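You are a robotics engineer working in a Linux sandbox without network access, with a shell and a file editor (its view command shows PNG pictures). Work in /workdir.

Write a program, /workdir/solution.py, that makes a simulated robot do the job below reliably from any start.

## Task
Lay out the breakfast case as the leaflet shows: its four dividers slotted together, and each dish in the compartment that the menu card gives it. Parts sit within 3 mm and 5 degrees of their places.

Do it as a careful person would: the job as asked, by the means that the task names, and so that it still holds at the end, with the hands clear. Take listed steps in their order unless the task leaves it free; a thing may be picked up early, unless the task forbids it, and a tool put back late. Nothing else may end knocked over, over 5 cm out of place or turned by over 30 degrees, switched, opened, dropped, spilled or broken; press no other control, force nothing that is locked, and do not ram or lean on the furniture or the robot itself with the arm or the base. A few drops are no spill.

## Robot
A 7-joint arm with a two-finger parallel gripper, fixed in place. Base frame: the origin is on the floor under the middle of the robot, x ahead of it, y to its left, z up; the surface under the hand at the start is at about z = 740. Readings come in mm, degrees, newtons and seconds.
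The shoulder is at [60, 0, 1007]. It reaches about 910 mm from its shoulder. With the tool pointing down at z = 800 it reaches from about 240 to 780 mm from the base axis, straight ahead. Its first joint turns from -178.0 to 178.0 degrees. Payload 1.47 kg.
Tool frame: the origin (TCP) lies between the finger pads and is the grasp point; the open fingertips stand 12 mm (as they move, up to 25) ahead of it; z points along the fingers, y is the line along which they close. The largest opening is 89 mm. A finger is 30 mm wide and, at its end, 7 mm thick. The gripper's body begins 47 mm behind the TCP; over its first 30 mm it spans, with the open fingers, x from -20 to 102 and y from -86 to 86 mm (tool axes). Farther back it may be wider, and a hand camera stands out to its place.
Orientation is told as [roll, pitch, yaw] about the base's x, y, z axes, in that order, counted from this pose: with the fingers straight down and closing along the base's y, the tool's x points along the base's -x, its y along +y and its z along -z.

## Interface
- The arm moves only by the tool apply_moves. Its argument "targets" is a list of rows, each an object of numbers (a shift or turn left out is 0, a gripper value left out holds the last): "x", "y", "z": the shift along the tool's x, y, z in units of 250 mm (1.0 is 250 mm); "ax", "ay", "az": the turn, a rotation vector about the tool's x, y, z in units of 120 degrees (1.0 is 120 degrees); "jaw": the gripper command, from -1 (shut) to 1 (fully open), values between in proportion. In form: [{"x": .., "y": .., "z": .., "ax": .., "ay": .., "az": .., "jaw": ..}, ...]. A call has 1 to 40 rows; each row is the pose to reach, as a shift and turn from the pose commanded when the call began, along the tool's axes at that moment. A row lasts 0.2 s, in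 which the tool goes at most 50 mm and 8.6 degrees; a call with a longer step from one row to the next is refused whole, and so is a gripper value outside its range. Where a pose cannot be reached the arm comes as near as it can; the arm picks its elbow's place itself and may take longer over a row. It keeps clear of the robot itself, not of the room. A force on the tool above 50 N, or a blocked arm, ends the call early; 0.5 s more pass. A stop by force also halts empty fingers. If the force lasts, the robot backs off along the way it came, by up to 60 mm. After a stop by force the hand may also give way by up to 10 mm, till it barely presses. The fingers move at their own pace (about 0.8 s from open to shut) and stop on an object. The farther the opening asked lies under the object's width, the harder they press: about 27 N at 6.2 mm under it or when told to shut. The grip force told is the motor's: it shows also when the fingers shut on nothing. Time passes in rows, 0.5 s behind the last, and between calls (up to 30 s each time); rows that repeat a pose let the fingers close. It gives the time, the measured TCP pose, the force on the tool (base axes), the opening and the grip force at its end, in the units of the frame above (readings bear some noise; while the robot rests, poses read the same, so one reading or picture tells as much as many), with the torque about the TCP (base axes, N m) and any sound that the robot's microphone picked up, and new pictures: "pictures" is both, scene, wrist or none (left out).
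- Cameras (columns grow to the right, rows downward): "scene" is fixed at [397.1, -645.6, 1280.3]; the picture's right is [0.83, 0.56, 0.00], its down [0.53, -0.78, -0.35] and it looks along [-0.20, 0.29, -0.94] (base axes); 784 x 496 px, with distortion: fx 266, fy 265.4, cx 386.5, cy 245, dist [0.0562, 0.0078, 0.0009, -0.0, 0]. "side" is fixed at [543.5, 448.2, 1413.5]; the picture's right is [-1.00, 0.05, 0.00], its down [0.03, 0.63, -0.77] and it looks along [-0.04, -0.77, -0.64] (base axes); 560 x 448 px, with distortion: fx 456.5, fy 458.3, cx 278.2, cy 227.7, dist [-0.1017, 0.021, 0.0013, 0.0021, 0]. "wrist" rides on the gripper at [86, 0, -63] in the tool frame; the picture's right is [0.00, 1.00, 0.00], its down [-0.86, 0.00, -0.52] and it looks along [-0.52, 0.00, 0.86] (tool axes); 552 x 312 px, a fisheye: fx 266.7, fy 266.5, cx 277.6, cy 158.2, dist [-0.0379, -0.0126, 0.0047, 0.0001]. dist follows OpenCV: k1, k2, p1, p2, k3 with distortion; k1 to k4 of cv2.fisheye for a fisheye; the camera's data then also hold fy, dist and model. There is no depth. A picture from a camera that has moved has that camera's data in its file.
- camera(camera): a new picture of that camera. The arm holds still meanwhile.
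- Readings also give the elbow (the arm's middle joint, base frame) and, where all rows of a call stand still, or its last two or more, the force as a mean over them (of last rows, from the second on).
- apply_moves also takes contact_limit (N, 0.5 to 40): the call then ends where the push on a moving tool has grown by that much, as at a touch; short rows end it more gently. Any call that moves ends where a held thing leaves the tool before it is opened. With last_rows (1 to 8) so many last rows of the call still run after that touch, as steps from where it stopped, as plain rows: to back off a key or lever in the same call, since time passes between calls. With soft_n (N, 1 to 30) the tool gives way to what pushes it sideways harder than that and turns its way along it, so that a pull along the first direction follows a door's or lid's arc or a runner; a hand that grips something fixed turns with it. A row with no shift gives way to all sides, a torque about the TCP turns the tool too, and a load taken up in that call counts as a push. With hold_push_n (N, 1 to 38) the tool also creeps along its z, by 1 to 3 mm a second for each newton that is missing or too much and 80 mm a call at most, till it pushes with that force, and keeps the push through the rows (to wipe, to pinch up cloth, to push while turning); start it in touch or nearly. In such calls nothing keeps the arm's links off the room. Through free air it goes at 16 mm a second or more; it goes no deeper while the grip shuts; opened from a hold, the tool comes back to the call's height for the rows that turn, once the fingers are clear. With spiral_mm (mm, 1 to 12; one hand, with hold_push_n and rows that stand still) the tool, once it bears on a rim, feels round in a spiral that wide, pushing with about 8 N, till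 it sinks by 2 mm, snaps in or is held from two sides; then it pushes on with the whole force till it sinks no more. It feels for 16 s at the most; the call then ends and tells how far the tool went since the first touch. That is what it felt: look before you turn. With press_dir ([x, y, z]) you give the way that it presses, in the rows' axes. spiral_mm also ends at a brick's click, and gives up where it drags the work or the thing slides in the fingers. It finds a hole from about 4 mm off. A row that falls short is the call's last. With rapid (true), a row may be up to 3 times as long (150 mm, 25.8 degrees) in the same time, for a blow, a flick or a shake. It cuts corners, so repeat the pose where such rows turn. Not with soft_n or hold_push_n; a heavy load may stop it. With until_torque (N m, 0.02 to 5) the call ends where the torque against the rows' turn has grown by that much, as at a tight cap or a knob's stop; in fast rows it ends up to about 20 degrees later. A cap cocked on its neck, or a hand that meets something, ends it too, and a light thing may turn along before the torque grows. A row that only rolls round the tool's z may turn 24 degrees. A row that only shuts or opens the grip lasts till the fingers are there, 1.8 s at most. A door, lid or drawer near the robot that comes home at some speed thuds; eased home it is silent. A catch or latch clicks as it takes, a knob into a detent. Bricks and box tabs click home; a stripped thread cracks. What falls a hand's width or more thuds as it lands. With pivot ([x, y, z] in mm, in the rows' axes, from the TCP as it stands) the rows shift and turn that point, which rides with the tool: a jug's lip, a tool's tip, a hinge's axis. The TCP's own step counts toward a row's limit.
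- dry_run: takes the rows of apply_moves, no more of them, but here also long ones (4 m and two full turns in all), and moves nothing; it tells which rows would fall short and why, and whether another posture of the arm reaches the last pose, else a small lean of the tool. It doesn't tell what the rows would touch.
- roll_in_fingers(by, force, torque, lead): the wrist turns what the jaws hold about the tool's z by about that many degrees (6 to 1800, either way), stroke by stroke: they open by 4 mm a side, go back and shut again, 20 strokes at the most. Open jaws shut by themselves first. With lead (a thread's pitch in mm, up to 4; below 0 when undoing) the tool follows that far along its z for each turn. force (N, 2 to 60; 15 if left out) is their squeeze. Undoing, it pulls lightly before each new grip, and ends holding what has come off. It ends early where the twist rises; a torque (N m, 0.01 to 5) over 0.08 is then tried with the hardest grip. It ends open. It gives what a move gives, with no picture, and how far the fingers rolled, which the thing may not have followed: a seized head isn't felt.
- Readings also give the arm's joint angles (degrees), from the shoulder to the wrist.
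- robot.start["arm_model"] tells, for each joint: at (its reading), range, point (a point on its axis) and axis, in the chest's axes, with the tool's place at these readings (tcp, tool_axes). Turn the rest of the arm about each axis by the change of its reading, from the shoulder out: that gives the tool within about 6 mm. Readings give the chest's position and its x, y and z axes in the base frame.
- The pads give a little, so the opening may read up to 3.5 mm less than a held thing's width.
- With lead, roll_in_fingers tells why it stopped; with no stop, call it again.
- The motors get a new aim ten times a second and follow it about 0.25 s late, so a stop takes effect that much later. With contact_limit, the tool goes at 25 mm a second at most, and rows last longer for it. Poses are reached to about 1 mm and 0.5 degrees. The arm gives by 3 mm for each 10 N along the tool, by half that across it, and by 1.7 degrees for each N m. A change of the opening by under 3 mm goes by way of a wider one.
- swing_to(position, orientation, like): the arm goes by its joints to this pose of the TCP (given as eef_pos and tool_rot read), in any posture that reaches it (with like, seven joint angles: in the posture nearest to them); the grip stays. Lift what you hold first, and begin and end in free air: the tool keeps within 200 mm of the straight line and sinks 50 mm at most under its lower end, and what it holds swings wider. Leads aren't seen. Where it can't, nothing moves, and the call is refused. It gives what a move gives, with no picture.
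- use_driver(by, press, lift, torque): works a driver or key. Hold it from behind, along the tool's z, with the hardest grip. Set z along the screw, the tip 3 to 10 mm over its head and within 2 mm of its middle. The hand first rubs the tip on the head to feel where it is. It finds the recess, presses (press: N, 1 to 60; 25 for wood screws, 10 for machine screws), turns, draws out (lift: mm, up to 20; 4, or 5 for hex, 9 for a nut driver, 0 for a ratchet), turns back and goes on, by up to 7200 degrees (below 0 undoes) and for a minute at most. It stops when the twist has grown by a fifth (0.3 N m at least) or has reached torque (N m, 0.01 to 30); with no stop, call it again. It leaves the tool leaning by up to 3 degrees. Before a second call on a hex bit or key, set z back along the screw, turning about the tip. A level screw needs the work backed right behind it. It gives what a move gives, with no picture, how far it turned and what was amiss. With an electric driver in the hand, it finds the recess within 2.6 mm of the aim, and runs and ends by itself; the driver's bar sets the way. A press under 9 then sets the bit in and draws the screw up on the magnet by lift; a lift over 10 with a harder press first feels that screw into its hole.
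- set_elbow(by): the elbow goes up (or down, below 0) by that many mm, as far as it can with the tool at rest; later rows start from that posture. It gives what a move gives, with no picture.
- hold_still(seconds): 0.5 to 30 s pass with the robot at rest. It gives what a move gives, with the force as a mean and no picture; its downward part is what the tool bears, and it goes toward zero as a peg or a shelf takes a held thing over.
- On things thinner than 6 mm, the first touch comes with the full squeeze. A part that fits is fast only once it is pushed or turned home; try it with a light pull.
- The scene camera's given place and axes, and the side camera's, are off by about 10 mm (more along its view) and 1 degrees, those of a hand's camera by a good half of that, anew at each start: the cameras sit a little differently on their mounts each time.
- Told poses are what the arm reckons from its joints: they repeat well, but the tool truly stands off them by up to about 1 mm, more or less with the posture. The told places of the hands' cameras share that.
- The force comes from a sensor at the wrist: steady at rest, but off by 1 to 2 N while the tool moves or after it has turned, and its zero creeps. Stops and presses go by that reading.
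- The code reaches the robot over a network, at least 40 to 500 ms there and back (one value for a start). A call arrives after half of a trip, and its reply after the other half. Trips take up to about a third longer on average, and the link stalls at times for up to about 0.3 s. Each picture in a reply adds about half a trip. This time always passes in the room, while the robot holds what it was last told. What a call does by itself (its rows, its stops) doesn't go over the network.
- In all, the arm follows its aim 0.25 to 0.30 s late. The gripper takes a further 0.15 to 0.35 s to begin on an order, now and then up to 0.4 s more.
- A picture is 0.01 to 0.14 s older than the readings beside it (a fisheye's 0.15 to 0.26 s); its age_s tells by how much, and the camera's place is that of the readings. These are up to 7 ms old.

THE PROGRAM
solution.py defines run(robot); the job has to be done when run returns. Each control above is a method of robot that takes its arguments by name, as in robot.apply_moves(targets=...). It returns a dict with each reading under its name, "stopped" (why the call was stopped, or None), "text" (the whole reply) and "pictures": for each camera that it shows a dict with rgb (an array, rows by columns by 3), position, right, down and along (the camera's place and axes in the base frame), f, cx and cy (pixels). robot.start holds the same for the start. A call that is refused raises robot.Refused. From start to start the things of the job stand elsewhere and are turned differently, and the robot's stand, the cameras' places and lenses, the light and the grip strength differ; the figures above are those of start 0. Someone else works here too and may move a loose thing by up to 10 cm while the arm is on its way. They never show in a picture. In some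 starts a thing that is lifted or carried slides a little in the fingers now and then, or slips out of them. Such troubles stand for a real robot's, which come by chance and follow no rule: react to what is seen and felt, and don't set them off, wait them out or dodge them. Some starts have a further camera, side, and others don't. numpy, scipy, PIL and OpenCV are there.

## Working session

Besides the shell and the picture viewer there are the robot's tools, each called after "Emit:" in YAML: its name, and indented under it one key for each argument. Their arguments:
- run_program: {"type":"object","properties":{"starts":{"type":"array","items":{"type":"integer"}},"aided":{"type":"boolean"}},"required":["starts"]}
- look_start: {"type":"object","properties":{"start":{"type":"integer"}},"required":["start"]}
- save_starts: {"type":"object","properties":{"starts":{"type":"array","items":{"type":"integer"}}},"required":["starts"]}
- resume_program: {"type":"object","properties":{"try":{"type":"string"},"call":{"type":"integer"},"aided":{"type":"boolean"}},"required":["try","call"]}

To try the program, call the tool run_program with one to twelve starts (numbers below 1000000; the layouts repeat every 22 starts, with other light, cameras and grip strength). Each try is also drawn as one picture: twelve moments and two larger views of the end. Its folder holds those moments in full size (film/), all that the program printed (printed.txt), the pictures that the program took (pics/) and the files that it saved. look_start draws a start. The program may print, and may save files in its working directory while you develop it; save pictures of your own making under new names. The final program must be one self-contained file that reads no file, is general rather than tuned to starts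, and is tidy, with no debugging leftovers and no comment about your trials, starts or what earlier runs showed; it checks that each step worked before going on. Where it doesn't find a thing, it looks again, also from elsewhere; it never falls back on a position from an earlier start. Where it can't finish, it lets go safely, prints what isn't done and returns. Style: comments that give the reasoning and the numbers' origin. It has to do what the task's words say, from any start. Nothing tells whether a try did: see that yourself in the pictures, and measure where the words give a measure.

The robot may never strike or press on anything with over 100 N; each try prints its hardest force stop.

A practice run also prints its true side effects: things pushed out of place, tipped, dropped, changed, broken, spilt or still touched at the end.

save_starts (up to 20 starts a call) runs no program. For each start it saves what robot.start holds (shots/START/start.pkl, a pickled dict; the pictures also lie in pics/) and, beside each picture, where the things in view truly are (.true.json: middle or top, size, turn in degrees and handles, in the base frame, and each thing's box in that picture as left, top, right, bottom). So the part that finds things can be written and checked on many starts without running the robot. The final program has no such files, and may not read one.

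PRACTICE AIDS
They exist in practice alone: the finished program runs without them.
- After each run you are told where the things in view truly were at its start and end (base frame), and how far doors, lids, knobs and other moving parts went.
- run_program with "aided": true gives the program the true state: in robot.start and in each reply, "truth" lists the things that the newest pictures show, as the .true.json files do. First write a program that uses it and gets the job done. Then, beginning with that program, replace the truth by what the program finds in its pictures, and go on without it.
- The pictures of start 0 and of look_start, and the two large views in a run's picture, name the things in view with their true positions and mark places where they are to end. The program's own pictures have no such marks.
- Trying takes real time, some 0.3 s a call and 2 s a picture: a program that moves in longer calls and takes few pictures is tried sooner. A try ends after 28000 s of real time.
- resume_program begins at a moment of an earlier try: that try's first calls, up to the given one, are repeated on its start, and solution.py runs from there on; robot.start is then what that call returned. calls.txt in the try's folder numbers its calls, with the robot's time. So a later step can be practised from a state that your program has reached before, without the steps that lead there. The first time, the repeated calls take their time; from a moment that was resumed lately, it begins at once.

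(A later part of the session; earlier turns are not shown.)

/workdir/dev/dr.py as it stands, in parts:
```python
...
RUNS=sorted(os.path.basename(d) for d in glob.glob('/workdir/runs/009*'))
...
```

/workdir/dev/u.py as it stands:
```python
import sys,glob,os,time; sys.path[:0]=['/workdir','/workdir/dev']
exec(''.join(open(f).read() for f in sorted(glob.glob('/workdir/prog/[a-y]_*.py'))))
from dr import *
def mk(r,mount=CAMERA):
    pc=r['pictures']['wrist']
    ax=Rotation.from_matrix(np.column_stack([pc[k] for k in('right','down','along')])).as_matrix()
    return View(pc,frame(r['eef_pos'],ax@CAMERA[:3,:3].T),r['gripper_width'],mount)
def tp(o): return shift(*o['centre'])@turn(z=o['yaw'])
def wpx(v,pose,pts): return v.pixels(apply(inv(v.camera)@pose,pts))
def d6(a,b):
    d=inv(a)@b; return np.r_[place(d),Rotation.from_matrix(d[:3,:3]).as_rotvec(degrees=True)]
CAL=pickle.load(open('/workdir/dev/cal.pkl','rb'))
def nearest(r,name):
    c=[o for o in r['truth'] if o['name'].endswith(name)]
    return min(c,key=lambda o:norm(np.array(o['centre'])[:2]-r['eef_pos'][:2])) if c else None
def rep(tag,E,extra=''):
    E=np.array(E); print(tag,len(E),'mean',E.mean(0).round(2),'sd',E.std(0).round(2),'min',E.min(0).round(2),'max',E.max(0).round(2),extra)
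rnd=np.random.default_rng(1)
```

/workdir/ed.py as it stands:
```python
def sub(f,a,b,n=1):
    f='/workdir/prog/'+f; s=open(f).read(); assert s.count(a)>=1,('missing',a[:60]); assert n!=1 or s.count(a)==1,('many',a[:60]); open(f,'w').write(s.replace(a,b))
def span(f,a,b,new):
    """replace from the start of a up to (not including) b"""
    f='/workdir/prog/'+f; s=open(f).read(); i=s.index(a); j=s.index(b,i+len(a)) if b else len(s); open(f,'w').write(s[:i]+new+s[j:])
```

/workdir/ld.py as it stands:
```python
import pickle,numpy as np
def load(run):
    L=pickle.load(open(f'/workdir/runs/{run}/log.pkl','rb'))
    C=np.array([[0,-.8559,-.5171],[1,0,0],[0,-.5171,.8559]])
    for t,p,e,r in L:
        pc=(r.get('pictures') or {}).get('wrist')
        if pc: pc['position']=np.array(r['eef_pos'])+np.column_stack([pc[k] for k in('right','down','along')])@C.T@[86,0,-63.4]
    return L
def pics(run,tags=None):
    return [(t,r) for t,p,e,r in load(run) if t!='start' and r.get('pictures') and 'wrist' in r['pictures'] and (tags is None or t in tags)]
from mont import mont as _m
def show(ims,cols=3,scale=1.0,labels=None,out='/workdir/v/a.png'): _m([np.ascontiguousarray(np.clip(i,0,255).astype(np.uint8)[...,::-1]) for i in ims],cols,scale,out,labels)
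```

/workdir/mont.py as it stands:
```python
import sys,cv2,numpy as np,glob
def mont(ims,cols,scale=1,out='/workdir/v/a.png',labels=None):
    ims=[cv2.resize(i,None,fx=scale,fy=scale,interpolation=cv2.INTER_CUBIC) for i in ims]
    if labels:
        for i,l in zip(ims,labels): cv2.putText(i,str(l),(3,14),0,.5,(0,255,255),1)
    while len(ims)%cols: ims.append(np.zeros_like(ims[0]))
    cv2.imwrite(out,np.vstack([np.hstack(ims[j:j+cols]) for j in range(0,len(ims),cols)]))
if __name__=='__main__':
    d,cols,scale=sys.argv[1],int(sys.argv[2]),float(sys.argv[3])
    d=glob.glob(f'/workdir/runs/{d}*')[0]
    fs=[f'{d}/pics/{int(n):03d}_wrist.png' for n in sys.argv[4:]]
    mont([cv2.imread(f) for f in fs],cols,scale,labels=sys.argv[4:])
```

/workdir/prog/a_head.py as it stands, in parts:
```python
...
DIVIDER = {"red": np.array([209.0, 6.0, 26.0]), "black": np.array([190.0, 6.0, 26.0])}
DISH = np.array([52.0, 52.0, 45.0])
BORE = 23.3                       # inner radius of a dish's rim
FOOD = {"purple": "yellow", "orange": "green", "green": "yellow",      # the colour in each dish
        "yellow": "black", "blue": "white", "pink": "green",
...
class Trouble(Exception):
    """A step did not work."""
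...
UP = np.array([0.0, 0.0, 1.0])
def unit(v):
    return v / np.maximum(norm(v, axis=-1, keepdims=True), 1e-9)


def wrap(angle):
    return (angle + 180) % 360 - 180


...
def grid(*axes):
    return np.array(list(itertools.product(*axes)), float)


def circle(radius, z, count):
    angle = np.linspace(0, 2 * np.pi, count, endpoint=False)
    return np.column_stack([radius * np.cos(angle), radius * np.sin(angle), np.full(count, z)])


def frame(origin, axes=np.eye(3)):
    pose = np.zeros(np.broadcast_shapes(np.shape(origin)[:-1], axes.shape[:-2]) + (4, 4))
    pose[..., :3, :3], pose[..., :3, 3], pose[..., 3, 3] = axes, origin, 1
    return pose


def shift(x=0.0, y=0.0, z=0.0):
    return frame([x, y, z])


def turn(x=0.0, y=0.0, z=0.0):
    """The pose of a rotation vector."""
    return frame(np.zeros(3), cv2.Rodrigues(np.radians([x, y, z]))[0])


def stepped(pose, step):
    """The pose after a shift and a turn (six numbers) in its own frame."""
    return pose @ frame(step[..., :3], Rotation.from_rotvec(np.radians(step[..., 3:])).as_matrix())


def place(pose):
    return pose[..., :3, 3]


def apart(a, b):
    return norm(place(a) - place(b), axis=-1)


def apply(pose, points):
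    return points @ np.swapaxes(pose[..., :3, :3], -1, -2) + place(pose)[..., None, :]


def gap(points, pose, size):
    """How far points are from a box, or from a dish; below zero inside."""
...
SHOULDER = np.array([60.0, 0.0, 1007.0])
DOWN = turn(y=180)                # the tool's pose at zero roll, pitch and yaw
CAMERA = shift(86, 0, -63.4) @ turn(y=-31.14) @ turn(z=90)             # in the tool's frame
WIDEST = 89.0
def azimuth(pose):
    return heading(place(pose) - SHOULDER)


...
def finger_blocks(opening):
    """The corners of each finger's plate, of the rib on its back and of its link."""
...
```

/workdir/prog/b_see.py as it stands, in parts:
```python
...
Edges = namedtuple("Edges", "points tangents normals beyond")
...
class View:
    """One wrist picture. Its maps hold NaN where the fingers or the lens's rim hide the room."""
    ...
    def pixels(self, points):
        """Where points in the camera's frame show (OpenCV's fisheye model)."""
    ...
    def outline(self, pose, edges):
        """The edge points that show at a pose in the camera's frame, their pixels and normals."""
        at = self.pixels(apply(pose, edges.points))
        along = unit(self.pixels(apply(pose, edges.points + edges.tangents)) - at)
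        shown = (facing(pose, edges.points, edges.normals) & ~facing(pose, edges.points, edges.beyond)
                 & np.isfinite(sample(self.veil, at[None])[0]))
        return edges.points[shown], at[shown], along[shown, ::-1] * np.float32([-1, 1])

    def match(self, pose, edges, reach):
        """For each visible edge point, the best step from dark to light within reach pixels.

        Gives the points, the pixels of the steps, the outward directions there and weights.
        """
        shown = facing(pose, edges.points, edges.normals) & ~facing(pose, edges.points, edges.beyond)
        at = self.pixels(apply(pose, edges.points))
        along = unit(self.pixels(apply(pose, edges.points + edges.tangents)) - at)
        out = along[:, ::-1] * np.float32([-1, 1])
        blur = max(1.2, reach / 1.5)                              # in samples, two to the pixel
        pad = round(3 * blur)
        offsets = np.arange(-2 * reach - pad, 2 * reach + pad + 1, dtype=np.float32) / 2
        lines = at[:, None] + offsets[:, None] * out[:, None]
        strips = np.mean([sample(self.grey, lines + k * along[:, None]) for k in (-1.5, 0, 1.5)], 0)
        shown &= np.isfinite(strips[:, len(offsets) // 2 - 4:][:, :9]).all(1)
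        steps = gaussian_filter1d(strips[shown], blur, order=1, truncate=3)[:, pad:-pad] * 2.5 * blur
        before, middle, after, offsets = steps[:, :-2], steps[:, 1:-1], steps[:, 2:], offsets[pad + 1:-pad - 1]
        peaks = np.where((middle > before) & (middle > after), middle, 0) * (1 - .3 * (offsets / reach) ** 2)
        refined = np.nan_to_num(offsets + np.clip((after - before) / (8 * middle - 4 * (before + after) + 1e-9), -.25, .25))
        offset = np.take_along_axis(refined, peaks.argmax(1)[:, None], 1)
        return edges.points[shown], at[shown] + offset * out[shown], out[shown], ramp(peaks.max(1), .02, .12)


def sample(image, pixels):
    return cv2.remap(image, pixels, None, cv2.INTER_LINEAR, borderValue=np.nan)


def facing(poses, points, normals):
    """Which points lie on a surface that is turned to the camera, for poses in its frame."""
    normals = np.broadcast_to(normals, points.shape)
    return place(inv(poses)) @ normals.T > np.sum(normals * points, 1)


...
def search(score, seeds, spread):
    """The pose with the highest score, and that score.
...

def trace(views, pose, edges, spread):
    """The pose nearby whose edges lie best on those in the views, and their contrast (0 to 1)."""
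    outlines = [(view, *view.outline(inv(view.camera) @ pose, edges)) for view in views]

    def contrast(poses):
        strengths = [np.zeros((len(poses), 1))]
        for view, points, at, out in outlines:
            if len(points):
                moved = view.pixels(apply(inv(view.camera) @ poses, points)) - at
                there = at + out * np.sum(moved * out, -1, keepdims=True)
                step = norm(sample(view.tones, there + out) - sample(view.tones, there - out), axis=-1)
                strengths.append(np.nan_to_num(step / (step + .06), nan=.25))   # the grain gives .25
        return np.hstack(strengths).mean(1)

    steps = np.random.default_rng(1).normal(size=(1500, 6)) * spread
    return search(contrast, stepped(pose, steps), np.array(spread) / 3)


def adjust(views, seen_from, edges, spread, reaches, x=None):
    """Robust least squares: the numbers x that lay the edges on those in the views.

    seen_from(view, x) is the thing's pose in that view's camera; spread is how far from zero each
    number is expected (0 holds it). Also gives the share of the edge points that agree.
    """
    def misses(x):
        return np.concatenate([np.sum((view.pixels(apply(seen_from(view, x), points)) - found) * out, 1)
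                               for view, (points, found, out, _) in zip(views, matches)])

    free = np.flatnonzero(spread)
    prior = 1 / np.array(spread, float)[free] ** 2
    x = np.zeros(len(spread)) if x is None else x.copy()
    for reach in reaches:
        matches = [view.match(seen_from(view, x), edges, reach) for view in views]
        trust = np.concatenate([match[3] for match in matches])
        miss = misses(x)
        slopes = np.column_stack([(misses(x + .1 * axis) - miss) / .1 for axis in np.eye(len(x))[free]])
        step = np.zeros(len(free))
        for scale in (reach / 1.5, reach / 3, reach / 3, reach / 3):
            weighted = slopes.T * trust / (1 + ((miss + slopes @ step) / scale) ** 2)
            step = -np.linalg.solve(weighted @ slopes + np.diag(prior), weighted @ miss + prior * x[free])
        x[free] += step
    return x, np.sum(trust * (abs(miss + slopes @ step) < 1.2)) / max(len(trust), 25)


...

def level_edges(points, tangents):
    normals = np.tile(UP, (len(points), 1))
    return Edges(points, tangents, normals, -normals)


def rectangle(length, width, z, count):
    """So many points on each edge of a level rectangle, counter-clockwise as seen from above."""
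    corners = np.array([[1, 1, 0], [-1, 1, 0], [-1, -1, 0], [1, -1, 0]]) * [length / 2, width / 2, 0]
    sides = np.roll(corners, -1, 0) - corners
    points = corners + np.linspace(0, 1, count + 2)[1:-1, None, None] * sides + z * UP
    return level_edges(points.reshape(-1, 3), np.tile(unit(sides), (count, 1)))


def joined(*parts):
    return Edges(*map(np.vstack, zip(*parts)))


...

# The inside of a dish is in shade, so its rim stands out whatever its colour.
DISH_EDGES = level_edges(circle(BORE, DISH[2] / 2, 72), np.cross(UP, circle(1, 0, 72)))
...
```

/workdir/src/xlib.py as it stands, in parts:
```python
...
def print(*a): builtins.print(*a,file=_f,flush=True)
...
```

View /workdir/v/a.png

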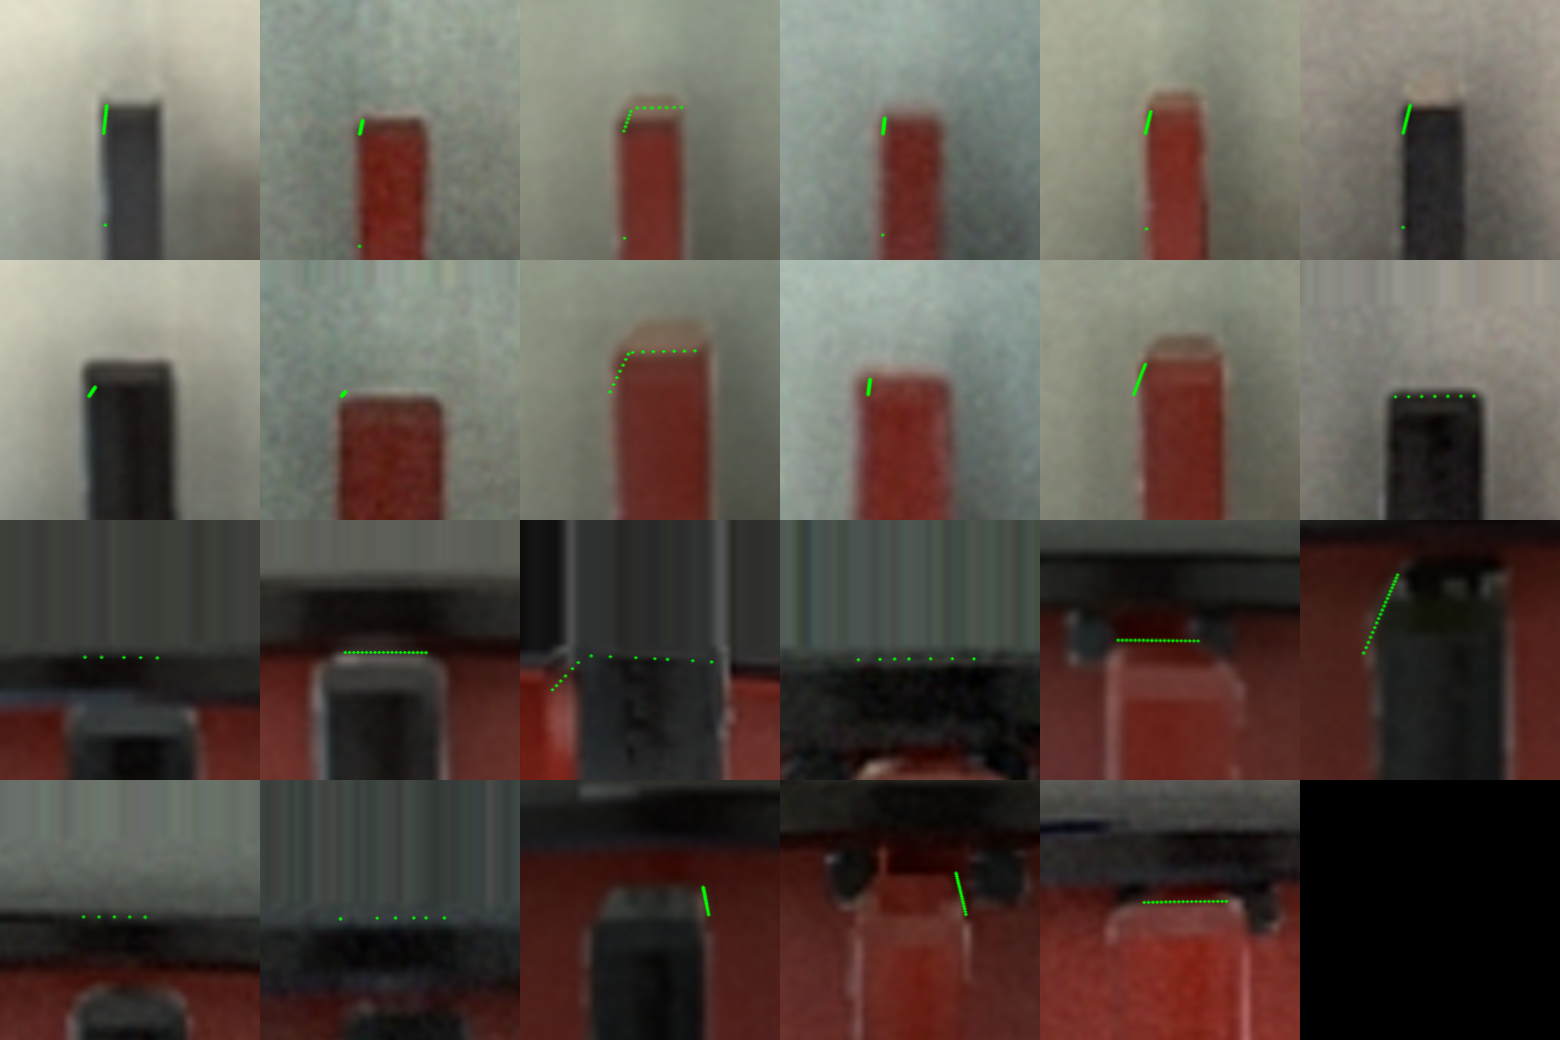

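```bash
cd /workdir && cat > dev/s9.py <<'E'
import re,glob,numpy as np
for f in sorted(glob.glob('runs/00[89]*/out.txt')):
    prev=None
    for l in open(f):
        m=re.match(r'\s+REL (\w+) ([a-z ]+) \[(.*?)\] \[(.*?)\] (\S+) (\S+)',l)
        if not m: continue
        tag,n,p,_,yaw,tilt=m.groups(); p=np.array(p.split(),float)
        if tag in('lift','over') and prev is not None and (np.abs(p-prev).max()>1.8 or abs(float(tilt)-pt)>=1): print(f[5:-8],tag,n,(p-prev).round(1),tilt)
        prev=p; pt=float(tilt)
E
python3 dev/s9.py
```

```text
009_start44 over short black divider [-1.7 -0.4  0. ] 0
009_start45 over long red divider [ 0.  -0.3  2.2] 2
009_start45 over brown [-0.3 -0.6 -3.9] 0
009_start47 over long red divider [-0.6  0.2  0.9] 0
009_start47 over orange [-0.4 -0.5 -4.4] 0
009_start50 over short black divider [0.  0.  0.2] 0
009_start50 over pink [ 0.3 -0.7  0.7] 1
009_start50 over pink [ 0.   0.4 -0.8] 0
009_start52 over long red divider [39.7 10.7 53.2] 8
009_start52 over short black divider [-0.4  0.  -0.2] 4
009_start54 over long red divider [ 0.   0.1 -0.5] 1
009_start54 over long red divider [-0.2  0.1  1.2] 0
009_start54 over short black divider [ 0.5 -0.2  0. ] 0
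009_start54 over purple [-1.1  0.8 -3.2] 1
009_start54 lift teal [-0.4 24.8 68. ] 0
009_start54 over teal [ 11.8 185.1   0.4] 0
009_start54 over teal [ -0.6  -0.7 -30.5] 0
009_start58 over long red divider [-0.1 -0.3  2.9] 2
009_start58 lift yellow [11.  81.8 60.4] 94
009_start58 over yellow [1.4 3.1 4.9] 87
009_start58 over yellow [186.5 254.  -31.7] 87
009_start59 lift long red divider [-0.3  0.4  0.3] 0
009_start59 lift yellow [-0.2 -0.3 -4.9] 0
009_start59 over yellow [-0.4 -0.2 -0.3] 1
009_start59 lift teal [-0.6 -0.1 -4.9] 0
009_start59 over teal [-0.2 -0.5 -0.5] 1
009_start62 lift long red divider [ 0.9 -0.7  0.2] 0
009_start62 over long red divider [-0.2  0.6  0.2] 1
009_start62 over long red divider [-0.5  0.1 -0.9] 0
009_start62 over short black divider [ 0.7 -0.2  0.5] 0
009_start63 lift purple [ 1.6 -4.4  3.6] 0
009_start63 over purple [541.9 -25.   48.1] 0
009_start63 over purple [ -0.4  -1.2 -30.4] 0
009_start63 lift white [ 1.  -2.9  6.2] 0
009_start63 over white [ 469.5 -234.5   42.1] 0
009_start63 over white [ -0.6   0.1 -29.8] 0
```

```bash
cd /workdir && python3 - <<'E'
from ld import *
np.set_printoptions(suppress=True,linewidth=200)
L=load('009_start47')
for t,p,e,r in L[22:62]:
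    if p is not None: print(t.ljust(8),np.round(p),(np.array(r['eef_pos'])-p).round(1),((np.array(r['tool_rot'])-e+180)%360-180).round(1),r['wrist_force'],r['moment'],np.round(r['joint angles']).astype(int)[[2,4,6]])
print([r['text'] for t,p,e,r in L if r.get('stopped')][0]); print([k for k in r])
import glob
print({r['stopped'] for R in ('009_start52','009_start58','009_start63') for t,p,e,r in load(R)[1:]})
E
```

```text
case     [625. 124. 860.] [-0.2 -0.2 -0.4] [ 0.1  0.1 -0.2] [-0.4, 0.0, -0.3] [0.1, -0.05, 0.06] [ 28 -16 -68]
         [527. 429. 860.] [-0.2  0.4 -0.7] [-0.2 -0.1  0.2] [-1.0, -0.1, -0.1] [0.16, -0.15, 0.07] [ 28 -20 -16]
swing    [527. 429. 860.] [-0.3  0.5 -0.3] [ 0.1 -0.1  0.1] [-0.6, -0.1, -0.8] [0.13, -0.09, 0.08] [  1  -1 -26]
rack     [527. 429. 860.] [-0.3  0.5 -0.3] [ 0.1 -0.1  0.1] [-0.6, -0.1, -0.8] [0.13, -0.09, 0.08] [  1  -1 -26]
racklow  [525. 423. 810.] [-0.2  0.6 -0.1] [ 0.2 -0.1  0.1] [-0.6, -0.1, -0.2] [0.12, -0.09, 0.07] [  1  -1 -26]
pregrip  [525. 423. 784.] [ 0.2  0.3 -0.3] [ 0.2 -0.1  0.1] [-0.1, 0.0, 0.0] [0.0, -0.02, 0.0] [  1  -2 -26]
grip     [525. 423. 784.] [ 0.2  0.3 -0.2] [ 0.2 -0.1  0.1] [-0.1, 0.0, -0.1] [0.01, -0.02, 0.0] [  1  -2 -26]
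lift     [525. 423. 850.] [-0.1  0.2  0.2] [ 0.2 -0.1  0.1] [0.0, 0.1, -0.5] [-0.01, 0.0, 0.0] [  2  -2 -26]
over     [593. 117. 850.] [-0.2  0.3  0.1] [-0.1  0.1  0.1] [0.1, -0.3, -0.3] [0.03, 0.01, -0.01] [ -2   1 -79]
over     [593. 117. 815.] [-0.3  0.2 -0.7] [-0.1  0.1  0.1] [0.0, -0.1, 0.0] [0.01, -0.01, -0.01] [ -1   1 -79]
insert   [593. 117. 776.] [0.1 0.1 7.5] [-0.1  0.   0. ] [0.0, -0.1, 0.6] [0.0, 0.03, -0.06] [ -1   1 -79]
         [593. 117. 784.] [0.1 0.1 0. ] [-0.1  0.   0. ] [0.1, -0.2, -0.2] [0.03, 0.02, 0.0] [ -1   1 -79]
after    [593. 117. 860.] [-0.2  0.3  0.5] [0. 0. 0.] [0.1, 0.1, 0.1] [0.0, 0.01, -0.01] [ -1   0 -79]
         [575. 411. 860.] [ 0.4 -0.7  0.3] [ 0.  -0.3  0.1] [0.2, -0.4, 0.0] [0.09, 0.0, 0.01] [  2  -2 -30]
swing    [575. 411. 860.] [-0.3  0.5 -0.1] [-0.1 -0.2  0.2] [-0.1, -0.2, -0.4] [0.04, -0.01, 0.01] [  2  -2 -30]
rack     [575. 411. 860.] [-0.3  0.5 -0.1] [-0.1 -0.2  0.2] [-0.1, -0.2, -0.4] [0.04, -0.01, 0.01] [  2  -2 -30]
racklow  [573. 405. 810.] [0.1 0.3 0. ] [-0.1 -0.1  0.2] [0.1, 0.0, -0.1] [0.02, 0.02, 0.01] [  3  -2 -30]
pregrip  [573. 405. 784.] [-0.   0.5 -0.4] [-0.1 -0.1  0.2] [-0.1, -0.1, 0.0] [0.02, -0.02, 0.0] [  3  -2 -30]
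grip     [573. 405. 784.] [-0.   0.5 -0.6] [-0.1 -0.1  0.2] [0.0, 0.0, 0.1] [0.01, 0.0, 0.0] [  3  -2 -30]
lift     [573. 405. 850.] [-0.2  0.4 -0.5] [-0.2 -0.1  0.2] [-0.3, 0.2, -0.7] [-0.02, -0.05, 0.0] [  3  -2 -30]
over     [659. 119. 850.] [ 0.  -0.3  0. ] [ 0.1 -0.1  0. ] [0.2, -0.1, -0.1] [0.01, 0.05, -0.03] [  2  -1 -79]
over     [659. 119. 815.] [ 0.3 -0.1  0.6] [ 0.   0.  -0.1] [0.0, 0.0, -0.2] [-0.01, 0.01, -0.01] [  2  -1 -79]
insert   [659. 119. 776.] [0.4 0.  7.4] [ 0.   0.  -0.1] [0.1, -0.1, 0.4] [0.01, 0.0, -0.03] [  2  -2 -79]
         [659. 119. 783.] [0.4 0.  0. ] [ 0.   0.  -0.1] [-0.1, 0.2, 0.2] [-0.02, -0.01, 0.0] [  2  -2 -79]
after    [659. 119. 860.] [-0.4  0.1  0.1] [ 0.1  0.  -0.1] [0.2, -0.2, -0.2] [0.03, 0.02, 0.01] [  2  -2 -79]
         [624. 392. 860.] [ 0.3 -0.8  0.8] [ 0.1 -0.1  0.3] [-0.2, 0.0, 0.2] [0.02, -0.03, 0.02] [  3  -3 -33]
swing    [624. 392. 860.] [0.2 0.2 0.4] [ 0.  -0.2  0.3] [0.2, 0.1, -0.1] [0.0, 0.03, 0.02] [  3  -3 -33]
rack     [624. 392. 860.] [0.2 0.2 0.4] [ 0.  -0.2  0.3] [0.2, 0.1, -0.1] [0.0, 0.03, 0.02] [  3  -3 -33]
racklow  [617. 375. 810.] [-0.2  0.2  0.2] [ 0.1  0.  -0.1] [-0.2, 0.2, 0.1] [-0.02, -0.04, 0.01] [  1  -1 -34]
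pregrip  [617. 375. 784.] [-0.1  0.1 -0.7] [ 0.1 -0.1 -0.1] [0.1, 0.0, 0.1] [-0.01, 0.02, 0.0] [  1  -1 -34]
grip     [617. 375. 784.] [-0.1  0.1 -0.4] [ 0.1 -0.1 -0.2] [0.1, 0.0, 0.3] [0.01, -0.01, 0.0] [  1  -1 -34]
lift     [617. 375. 850.] [0.2 0.2 0.1] [ 0.1 -0.1 -0.1] [0.0, -0.2, -0.2] [0.04, 0.0, -0.01] [  2  -1 -34]
over     [639.  58. 850.] [-0.1  0.2  0.1] [0.1 0.  0.1] [-0.2, 0.0, -0.3] [0.03, -0.04, 0.02] [-17  10  -2]
over     [639.  58. 815.] [-0.5  0.3 -0.6] [0.1 0.  0.1] [-0.1, -0.4, -0.6] [0.08, -0.03, 0.02] [-16  11  -2]
insert   [639.  58. 776.] [-0.   0.6  7.8] [0.1 0.  0.1] [-0.2, -0.3, 0.2] [0.02, -0.03, -0.01] [-15  12  -3]
         [639.  58. 784.] [0.1 0.6 0. ] [0.1 0.  0.1] [-0.1, -0.2, 0.1] [0.04, -0.01, 0.0] [-15  12  -3]
after    [639.  58. 860.] [-1.  -0.2 -0.5] [0.2 0.  0.1] [-0.1, 0.2, -0.3] [-0.04, -0.01, -0.01] [-16   9  -1]
         [650. 317. 860.] [-0.3 -0.2  0.3] [ 0.   0.  -0.1] [0.5, -0.3, 0.5] [-0.02, 0.07, -0.04] [-28  23 128]
swing    [650. 317. 860.] [ 0.2  0.3 -0.2] [ 0.  -0.1 -0.2] [0.6, -0.1, 0.2] [-0.04, 0.09, -0.05] [ -3   3 138]
rack     [650. 317. 860.] [ 0.2  0.3 -0.2] [ 0.  -0.1 -0.2] [0.6, -0.1, 0.2] [-0.04, 0.09, -0.05] [ -3   3 138]
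t: 56.5
eef_pos: [592.7, 117.5, 783.5]
tool_rot: [-0.1, 0.0, -89.0]
wrist_force: [0.0, -0.1, 0.6]
moment: [0.0, 0.03, -0.06]
gripper_width: 6.0
finger_force: 27.5
joint angles: [13.5, 28.8, -1.2, 110.3, 0.9, 41.0, -79.2]
elbow: [242.1, 42.9, 1239.0]
joints allow a turn about the tool's z of: [290.0, -130.0]
chest position: [-0.1, -0.2, 1006.9]
chest axes: [[1.0, 0.0, 0.0], [0.0, 1.0, 0.0], [0.0, 0.0, 1.0]]
stopped in row 24: the force on the tool changed by as much as was asked; the commanded pose now lies on the row's line, as far along as the tool got
['stopped', 'text', 't', 'eef_pos', 'tool_rot', 'wrist_force', 'moment', 'gripper_width', 'finger_force', 'joint angles', 'elbow', 'chest position', 'chest axes', 'truth', 'pictures']
{None, "stopped in row 11: the force on the tool changed by as much as was asked; the commanded pose now lies on the row's line, as far along as the tool got", "stopped in row 7: the force on the tool changed by as much as was asked; the commanded pose now lies on the row's line, as far along as the tool got", 'stopped in row 1: the held thing left the tool; the commanded pose is now the measured one', 'stopped in row 3: the held thing left the tool; the commanded pose is now the measured one', "stopped in row 24: the force on the tool changed by as much as was asked; the commanded pose now lies on the row's line, as far along as the tool got", "stopped in row 6: the force on the tool changed by as much as was asked; the commanded pose now lies on the row's line, as far along as the tool got", "stopped in row 23: the force on the tool changed by as much as was asked; the commanded pose now lies on the row's line, as far along as the tool got", "stopped in row 25: the force on the tool changed by as much as was asked; the commanded pose now lies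 on the row's line, as far along as the tool got", 'stopped in row 2: the held thing left the tool; the commanded pose is now the measured one', "stopped in row 10: the force on the tool changed by as much as was asked; the commanded pose now lies on the row's line, as far along as the tool got", "stopped in row 5: the force on the tool changed by as much as was asked; the commanded pose now lies on the row's line, as far along as the tool got", "stopped in row 3: the force on the tool changed by as much as was asked; the commanded pose now lies on the row's line, as far along as the tool got", "stopped in row 13: the force on the tool changed by as much as was asked; the commanded pose now lies on the row's line, as far along as the tool got", "stopped in row 12: the force on the tool changed by as much as was asked; the commanded pose now lies on the row's line, as far along as the tool got"}
```

```bash
cd /workdir && python3 - <<'E'
import pickle
d=pickle.load(open('shots/0/start.pkl','rb'))
print([ (j['range']) for j in d['arm_model']['joints']] if 'joints' in d['arm_model'] else d['arm_model'])
E
cat > prog/c_arm.py <<'E'
# ---------------------------------------------------------------------------------------------
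# Moving. Ways are laid out round the base, so that they neither cross it nor wind up the wrist.

CRUISE = 865.0                    # a carried dish then passes 15 mm over the dishes in the case


class Slipped(Trouble):
    """The held part has left the fingers."""


def pose_at(angle, radius, z, twist=0.0, roll=0.0, pitch=0.0):
    """A tool pose. Without twist the camera is on the far side; pitch raises the camera's side."""
    return (shift(*SHOULDER[:2]) @ turn(z=angle) @ shift(radius, 0, z)
            @ turn(z=180 - twist) @ turn(x=roll) @ turn(y=pitch) @ DOWN)


def coordinates(pose):
    """The numbers that give this pose in pose_at."""
    yaw, roll, pitch = Rotation.from_matrix((pose @ DOWN)[:3, :3]).as_euler("ZXY", degrees=True)
    return np.array([azimuth(pose), norm((place(pose) - SHOULDER)[:2]), pose[2, 3],
                     wrap(azimuth(pose) + 180 - yaw), roll, pitch])


def at_height(pose, z):
    return shift(z=z - pose[2, 3]) @ pose


def way(start, goal, step, bow=0.0):
    """Poses from start to goal, at most step mm and 8 degrees apart, bowed toward the base."""
    first, last = coordinates(start), coordinates(goal)
    count = 1
    while True:
        poses = np.array([pose_at(*first + share * (last - first) - [0, bow * np.sin(np.pi * share), 0, 0, 0, 0])
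                          for share in np.linspace(0, 1, count + 1)])
        turns = Rotation.from_matrix((inv(poses[:-1]) @ poses[1:])[:, :3, :3]).magnitude()
        excess = max(apart(poses[:-1], poses[1:]).max() / step, np.degrees(turns.max()) / 8)
        if excess <= 1:
            return poses[1:]
        count = int(count * excess) + 1


def reachable(poses):
    """Whether the arm takes these poses with the elbow up, short of its joints' ends.

    From the arm model: the upper arm is 298 long and the forearm 351; the wrist's centre lies
    247 behind the TCP and 76 off the tool's axis, on the side that the forearm comes from.
    """
    tool_x, tool_z = poses[..., :3, 0], poses[..., :3, 2]
    flange = place(poses) - 247 * tool_z - SHOULDER
    forearm = unit(flange * [1, 1, 0])
    for _ in range(8):
        bend = np.sum(forearm * tool_z, -1, keepdims=True)
        side = unit(forearm - bend * tool_z)
        wrist = flange - 76 * side
        span = norm(wrist, axis=-1, keepdims=True)
        slope = (np.arcsin(wrist[..., 2:] / span)
                 - np.arccos(np.clip((span ** 2 + 351 ** 2 - 298 ** 2) / (2 * 351 * span), -1, 1)))
        forearm = unit(wrist * [1, 1, 0]) * np.cos(slope) + UP * np.sin(slope)
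    return ((span[..., 0] < 641) & (bend[..., 0] < np.cos(np.radians(20)))
            & (np.sum(side * tool_x, -1) > np.cos(np.radians(150))))


def hand(opening):
    """Points on the hand's surface: the fingers, the camera and the body up to the wrist."""
    fingers = [(block[:, None] + block).reshape(-1, 3) / 2 for block in finger_blocks(opening)]
    body = [circle(radius, z, 12) for radius, z in ((50, -80), (80, -140), (60, -200), (70, -260))]
    return np.unique(np.vstack([*fingers, grid([50, 102], [-40, 0, 40], [-47, -110]), *body]), axis=0)


def clearance(poses, points, obstacles):
    """For each pose, the least distance of these points on the tool from the obstacles."""
    return np.min([gap(apply(poses, points), *obstacle).min(-1) for obstacle in obstacles], 0)


class Arm:
    """Keeps the commanded pose, from which the rows of a call count."""

    def __init__(self, robot):
        self.robot, self.reading = robot, robot.start
        self.pose, self.opening, self.mount = self.measured(), WIDEST, CAMERA

    def measured(self):
        axes = Rotation.from_euler("xyz", self.reading["tool_rot"], degrees=True).as_matrix()
        return frame(self.reading["eef_pos"], axes) @ DOWN

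    def width(self):
        return self.reading["gripper_width"]

    def follow(self, poses, **options):
        """Runs through the poses, a row for each; True if a touch has ended that early."""
        for batch in np.array_split(poses, (len(poses) + 39) // 40):
            steps = inv(self.pose) @ batch
            turns = Rotation.from_matrix(steps[:, :3, :3]).as_rotvec(degrees=True)
            rows = [dict(zip(("x", "y", "z", "ax", "ay", "az"), row), jaw=2 * self.opening / WIDEST - 1)
                    for row in np.hstack([place(steps) / 250, turns / 120]).tolist()]
            self.reading = self.robot.apply_moves(targets=rows, **options)
            stop = self.reading["stopped"] or ""
            if "on the row's line" in stop:
                line = unit(place(batch[-1]) - place(self.pose))
                nearest = batch[apart(batch, self.measured()).argmin()]
                self.pose = shift(*line * (line @ (place(self.measured()) - place(nearest)))) @ nearest
                return True
            if stop or "out of reach" in self.reading["text"]:
                self.pose = self.measured()
                raise Slipped("it slipped out") if "left the tool" in stop else Trouble(stop or "out of reach")
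            self.pose = batch[-1]
        return False

    def go(self, goal, step=30):
        self.follow(way(self.pose, goal, step))

    def feel(self, goal, force, step):
        """Goes toward the goal till the push has grown by this force; True if it has."""
        return self.follow(way(self.pose, goal, step), contact_limit=force)

    def rise(self):
        if self.pose[2, 3] < CRUISE - 1:
            self.go(overhead(self.pose), 20)

    def set_fingers(self, opening):
        self.opening = opening
        self.follow([self.pose] * 2)

    def look(self):
        """A view from here. The row at rest outlasts the picture's age."""
        self.follow([self.pose], pictures="wrist")
        picture = self.reading["pictures"]["wrist"]
        # The camera's axes are told more finely than the tool's angles.
        axes = np.column_stack([picture[axis] for axis in ("right", "down", "along")]) @ CAMERA[:3, :3].T
        tool = frame(self.reading["eef_pos"], Rotation.from_matrix(axes).as_matrix())
        return View(picture, tool, self.width(), self.mount)

    def swing(self, goal):
        """Goes by the joints, to the posture with the elbow straight up; by rows if refused."""
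        angle, _, _, twist, _, _ = coordinates(goal).tolist()
        angles = Rotation.from_matrix((goal @ DOWN)[:3, :3]).as_euler("xyz", degrees=True)
        try:
            self.reading = self.robot.swing_to(position=place(goal).tolist(), orientation=angles.tolist(),
                                               like=[angle, 0, 0, 105, 0, 75, twist])
            self.pose = self.measured() if self.reading["stopped"] else goal
        except self.robot.Refused:
            self.go(goal)

    def raise_elbow(self):
        """Rows let the elbow drift to the side, which costs reach and room for the wrist."""
        if abs(self.reading["joint angles"][2]) > 12:
            self.swing(self.pose)


def overhead(pose):
    """The pose at cruising height over this one, drawn toward the base if the reach asks for it."""
    angle, radius, _, *turns = coordinates(pose)
    poses = np.array([pose_at(angle, radius - inward, CRUISE, *turns) for inward in range(0, 50, 5)])
    return poses[reachable(poses).argmax()]


E
python3 - <<'E'
from ed import *
span('b_see.py','# The inside of a dish is in shade','DISCS =','''# A dish's outline: the near inner and the far outer edge of its rounded rim, and its foot.
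DISH_EDGES = joined(ring_edges(23.3, 23.2, UP, -OUTWARD - .25 * UP), ring_edges(25.8, 21.9, UP, OUTWARD - .07 * UP),
                    ring_edges(21.2, -22.5, OUTWARD - .07 * UP, -UP))

''')
sub('b_see.py','def joined(','''def ring_edges(radius, z, normals, beyond):
    return Edges(*np.broadcast_arrays(radius * OUTWARD + z * UP, np.cross(UP, OUTWARD), normals, beyond))


def joined(''')
sub('b_see.py','def level_edges(','''OUTWARD = circle(1, 0, 60)


def level_edges(''')
sub('a_head.py',"BORE = 23.3                       # inner radius of a dish's rim\n","")
span('b_see.py','def trace(','def adjust(','''def trace(views, pose, edges, spread):
    """The pose nearby whose edges lie best on those in the views, and their contrast (0 to 1)."""
    outlines = [(view, *view.outline(inv(view.camera) @ pose, edges)) for view in views]

    def score(poses):
        contrasts = [np.zeros((len(poses), 1))]
        for view, points, at, out in outlines:
            if len(points):
                moved = view.pixels(apply(inv(view.camera) @ poses, points)) - at
                there = at + out * np.sum(moved * out, -1, keepdims=True)
                step = norm(sample(view.tones, there + out) - sample(view.tones, there - out), axis=-1)
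                contrasts.append(np.nan_to_num(step / (step + .06), nan=.25))   # bare grain gives .25
        # A slight pull toward the given pose settles what the views leave open.
        strayed = step_between(pose, poses) / np.maximum(spread, 1e-3 + .1 * max(spread))
        return np.hstack(contrasts).mean(1) - .003 * np.sum(strayed ** 2, 1)

    steps = np.random.default_rng(1).normal(size=(1500, 6)) * spread
    return search(score, stepped(pose, steps), np.array(spread) / 3)


''')
sub('a_head.py','def place(pose):','''def step_between(start, goal):
    """The six numbers that take start to goal."""
    relative = inv(start) @ goal
    return np.hstack([place(relative), Rotation.from_matrix(relative[..., :3, :3]).as_rotvec(degrees=True)])


def place(pose):''')
span('c_arm.py','            steps = inv(self.pose) @ batch','            self.reading = self.robot.apply','''            rows = [dict(zip(("x", "y", "z", "ax", "ay", "az"), row), jaw=2 * self.opening / WIDEST - 1)
                    for row in (step_between(self.pose, batch) / np.repeat([250, 120], 3)).tolist()]
''')
span('b_see.py','        shown = facing(pose, edges.points, edges.normals) & ~facing(pose, edges.points, edges.beyond)\n        at','        blur = ','''        points, at, out = self.outline(pose, edges)
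        if not len(points):
            return points, at, out, np.zeros(0)
        along = out[:, ::-1] * np.float32([1, -1])
''')
sub('b_see.py','shown &= np.isfinite(strips','shown = np.isfinite(strips')
sub('b_see.py','return edges.points[shown], at[shown] + offset','return points[shown], at[shown] + offset')
E
cat > dev/s8.py <<'E'
from u import *
ims=[]
for tag in sys.argv[1].split(','):
    E=[];N=[]
    for R in RUNS:
        m,case=CAL[R]
        for t,r in pics(R,[tag]):
            o=nearest(r,'divider'); size=DIVIDER['red' if 'red' in o['name'] else 'black']; v=mk(r,m)
            tr=tp(o)
            if norm((place(tr)-place(v.tool))[:2])>40 or o['tilt']>5: continue
            if tr[:3,0]@v.tool[:3,0]<0: tr=tr@turn(z=180)
            if (inv(tr)@v.camera)[0,3]>size[0]/2+1: continue
            sp=np.array([1.5,.5,0,0,0,.3] if tag=='over' else [3,2,0,0,0,1])
            ed=rectangle(size[0]-.5,5.5,12.7,20); ed=Edges(*[a[ed.points[:,0]>1-size[0]/2] for a in ed])
            p,q=trace([v],stepped(tr,rnd.normal(size=6)*sp*.6),ed,sp)
            E.append([*d6(tr,p)[[0,1,2,4,5]],q]); N.append('red' in o['name'])
    E=np.array(E);N=np.array(N)
    rep(tag+' red',E[N]); rep(tag+' blk',E[~N])
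E
python3 dev/s8.py racklow,pregrip,over
```

```text
{'at': [-76.49, -3.28, 0.08, 116.27, 0.01, 67.01, 103.67], 'range': [[-175.0, 175.0], [-116.0, 118.0], [-175.0, 175.0], [-3.0, 181.0], [-175.0, 175.0], [-95.0, 178.0], [-175.0, 175.0]], 'point': [[60.0, 0.0, 0.0], [60.0, 0.0, 0.0], [56.1, 16.3, 292.5], [68.4, -34.6, 295.5], [149.6, -370.5, 233.1], [149.6, -370.5, 233.1], [167.5, -444.4, 136.1]], 'axis': [[0.0, 0.0, 1.0], [0.9723, 0.2337, 0.0], [-0.0134, 0.0556, 0.9984], [0.972, 0.235, -0.0001], [0.2164, -0.8948, -0.3905], [0.972, 0.235, 0.0], [0.0001, -0.0001, -1.0]], 'slides': [False, False, False, False, False, False, False], 'tcp': [167.5, -444.4, -13.7], 'tool_axes': [[-1.0, 0.0013, -0.0001], [0.0013, 1.0, -0.0001], [0.0001, -0.0001, -1.0]]}
racklow red 6 mean [ 0.12  0.2   0.    0.   -0.14  0.68] sd [0.46 0.9  0.   0.   0.22 0.04] min [-0.56 -0.73  0.    0.   -0.45  0.61] max [0.56 1.55 0.   0.   0.21 0.74] 
racklow blk 8 mean [ 0.38 -0.18  0.    0.   -0.12  0.75] sd [0.34 0.7  0.   0.   0.26 0.04] min [-0.28 -1.52  0.    0.   -0.59  0.69] max [0.93 0.88 0.   0.   0.21 0.8 ] 
pregrip red 6 mean [ 0.41  0.24  0.    0.   -0.26  0.68] sd [1.04 0.52 0.   0.   0.17 0.03] min [-0.57 -0.49  0.    0.   -0.53  0.64] max [2.64 1.   0.   0.   0.02 0.73] 
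pregrip blk 8 mean [ 0.97 -0.21  0.    0.   -0.17  0.73] sd [1.35 0.62 0.   0.   0.29 0.02] min [-0.97 -1.14  0.    0.   -0.64  0.68] max [3.9  0.82 0.   0.   0.16 0.76] 
over red 10 mean [ 0.97 -0.48  0.    0.   -0.13  0.68] sd [1.05 0.29 0.   0.   0.15 0.06] min [-0.03 -0.97  0.    0.   -0.42  0.53] max [ 3.43 -0.04  0.    0.    0.11  0.73] 
over blk 21 mean [ 1.1   0.02  0.    0.   -0.12  0.71] sd [1.48 0.38 0.   0.   0.38 0.05] min [-0.96 -0.8   0.    0.   -1.    0.57] max [4.21 0.51 0.   0.   0.71 0.78] 
```

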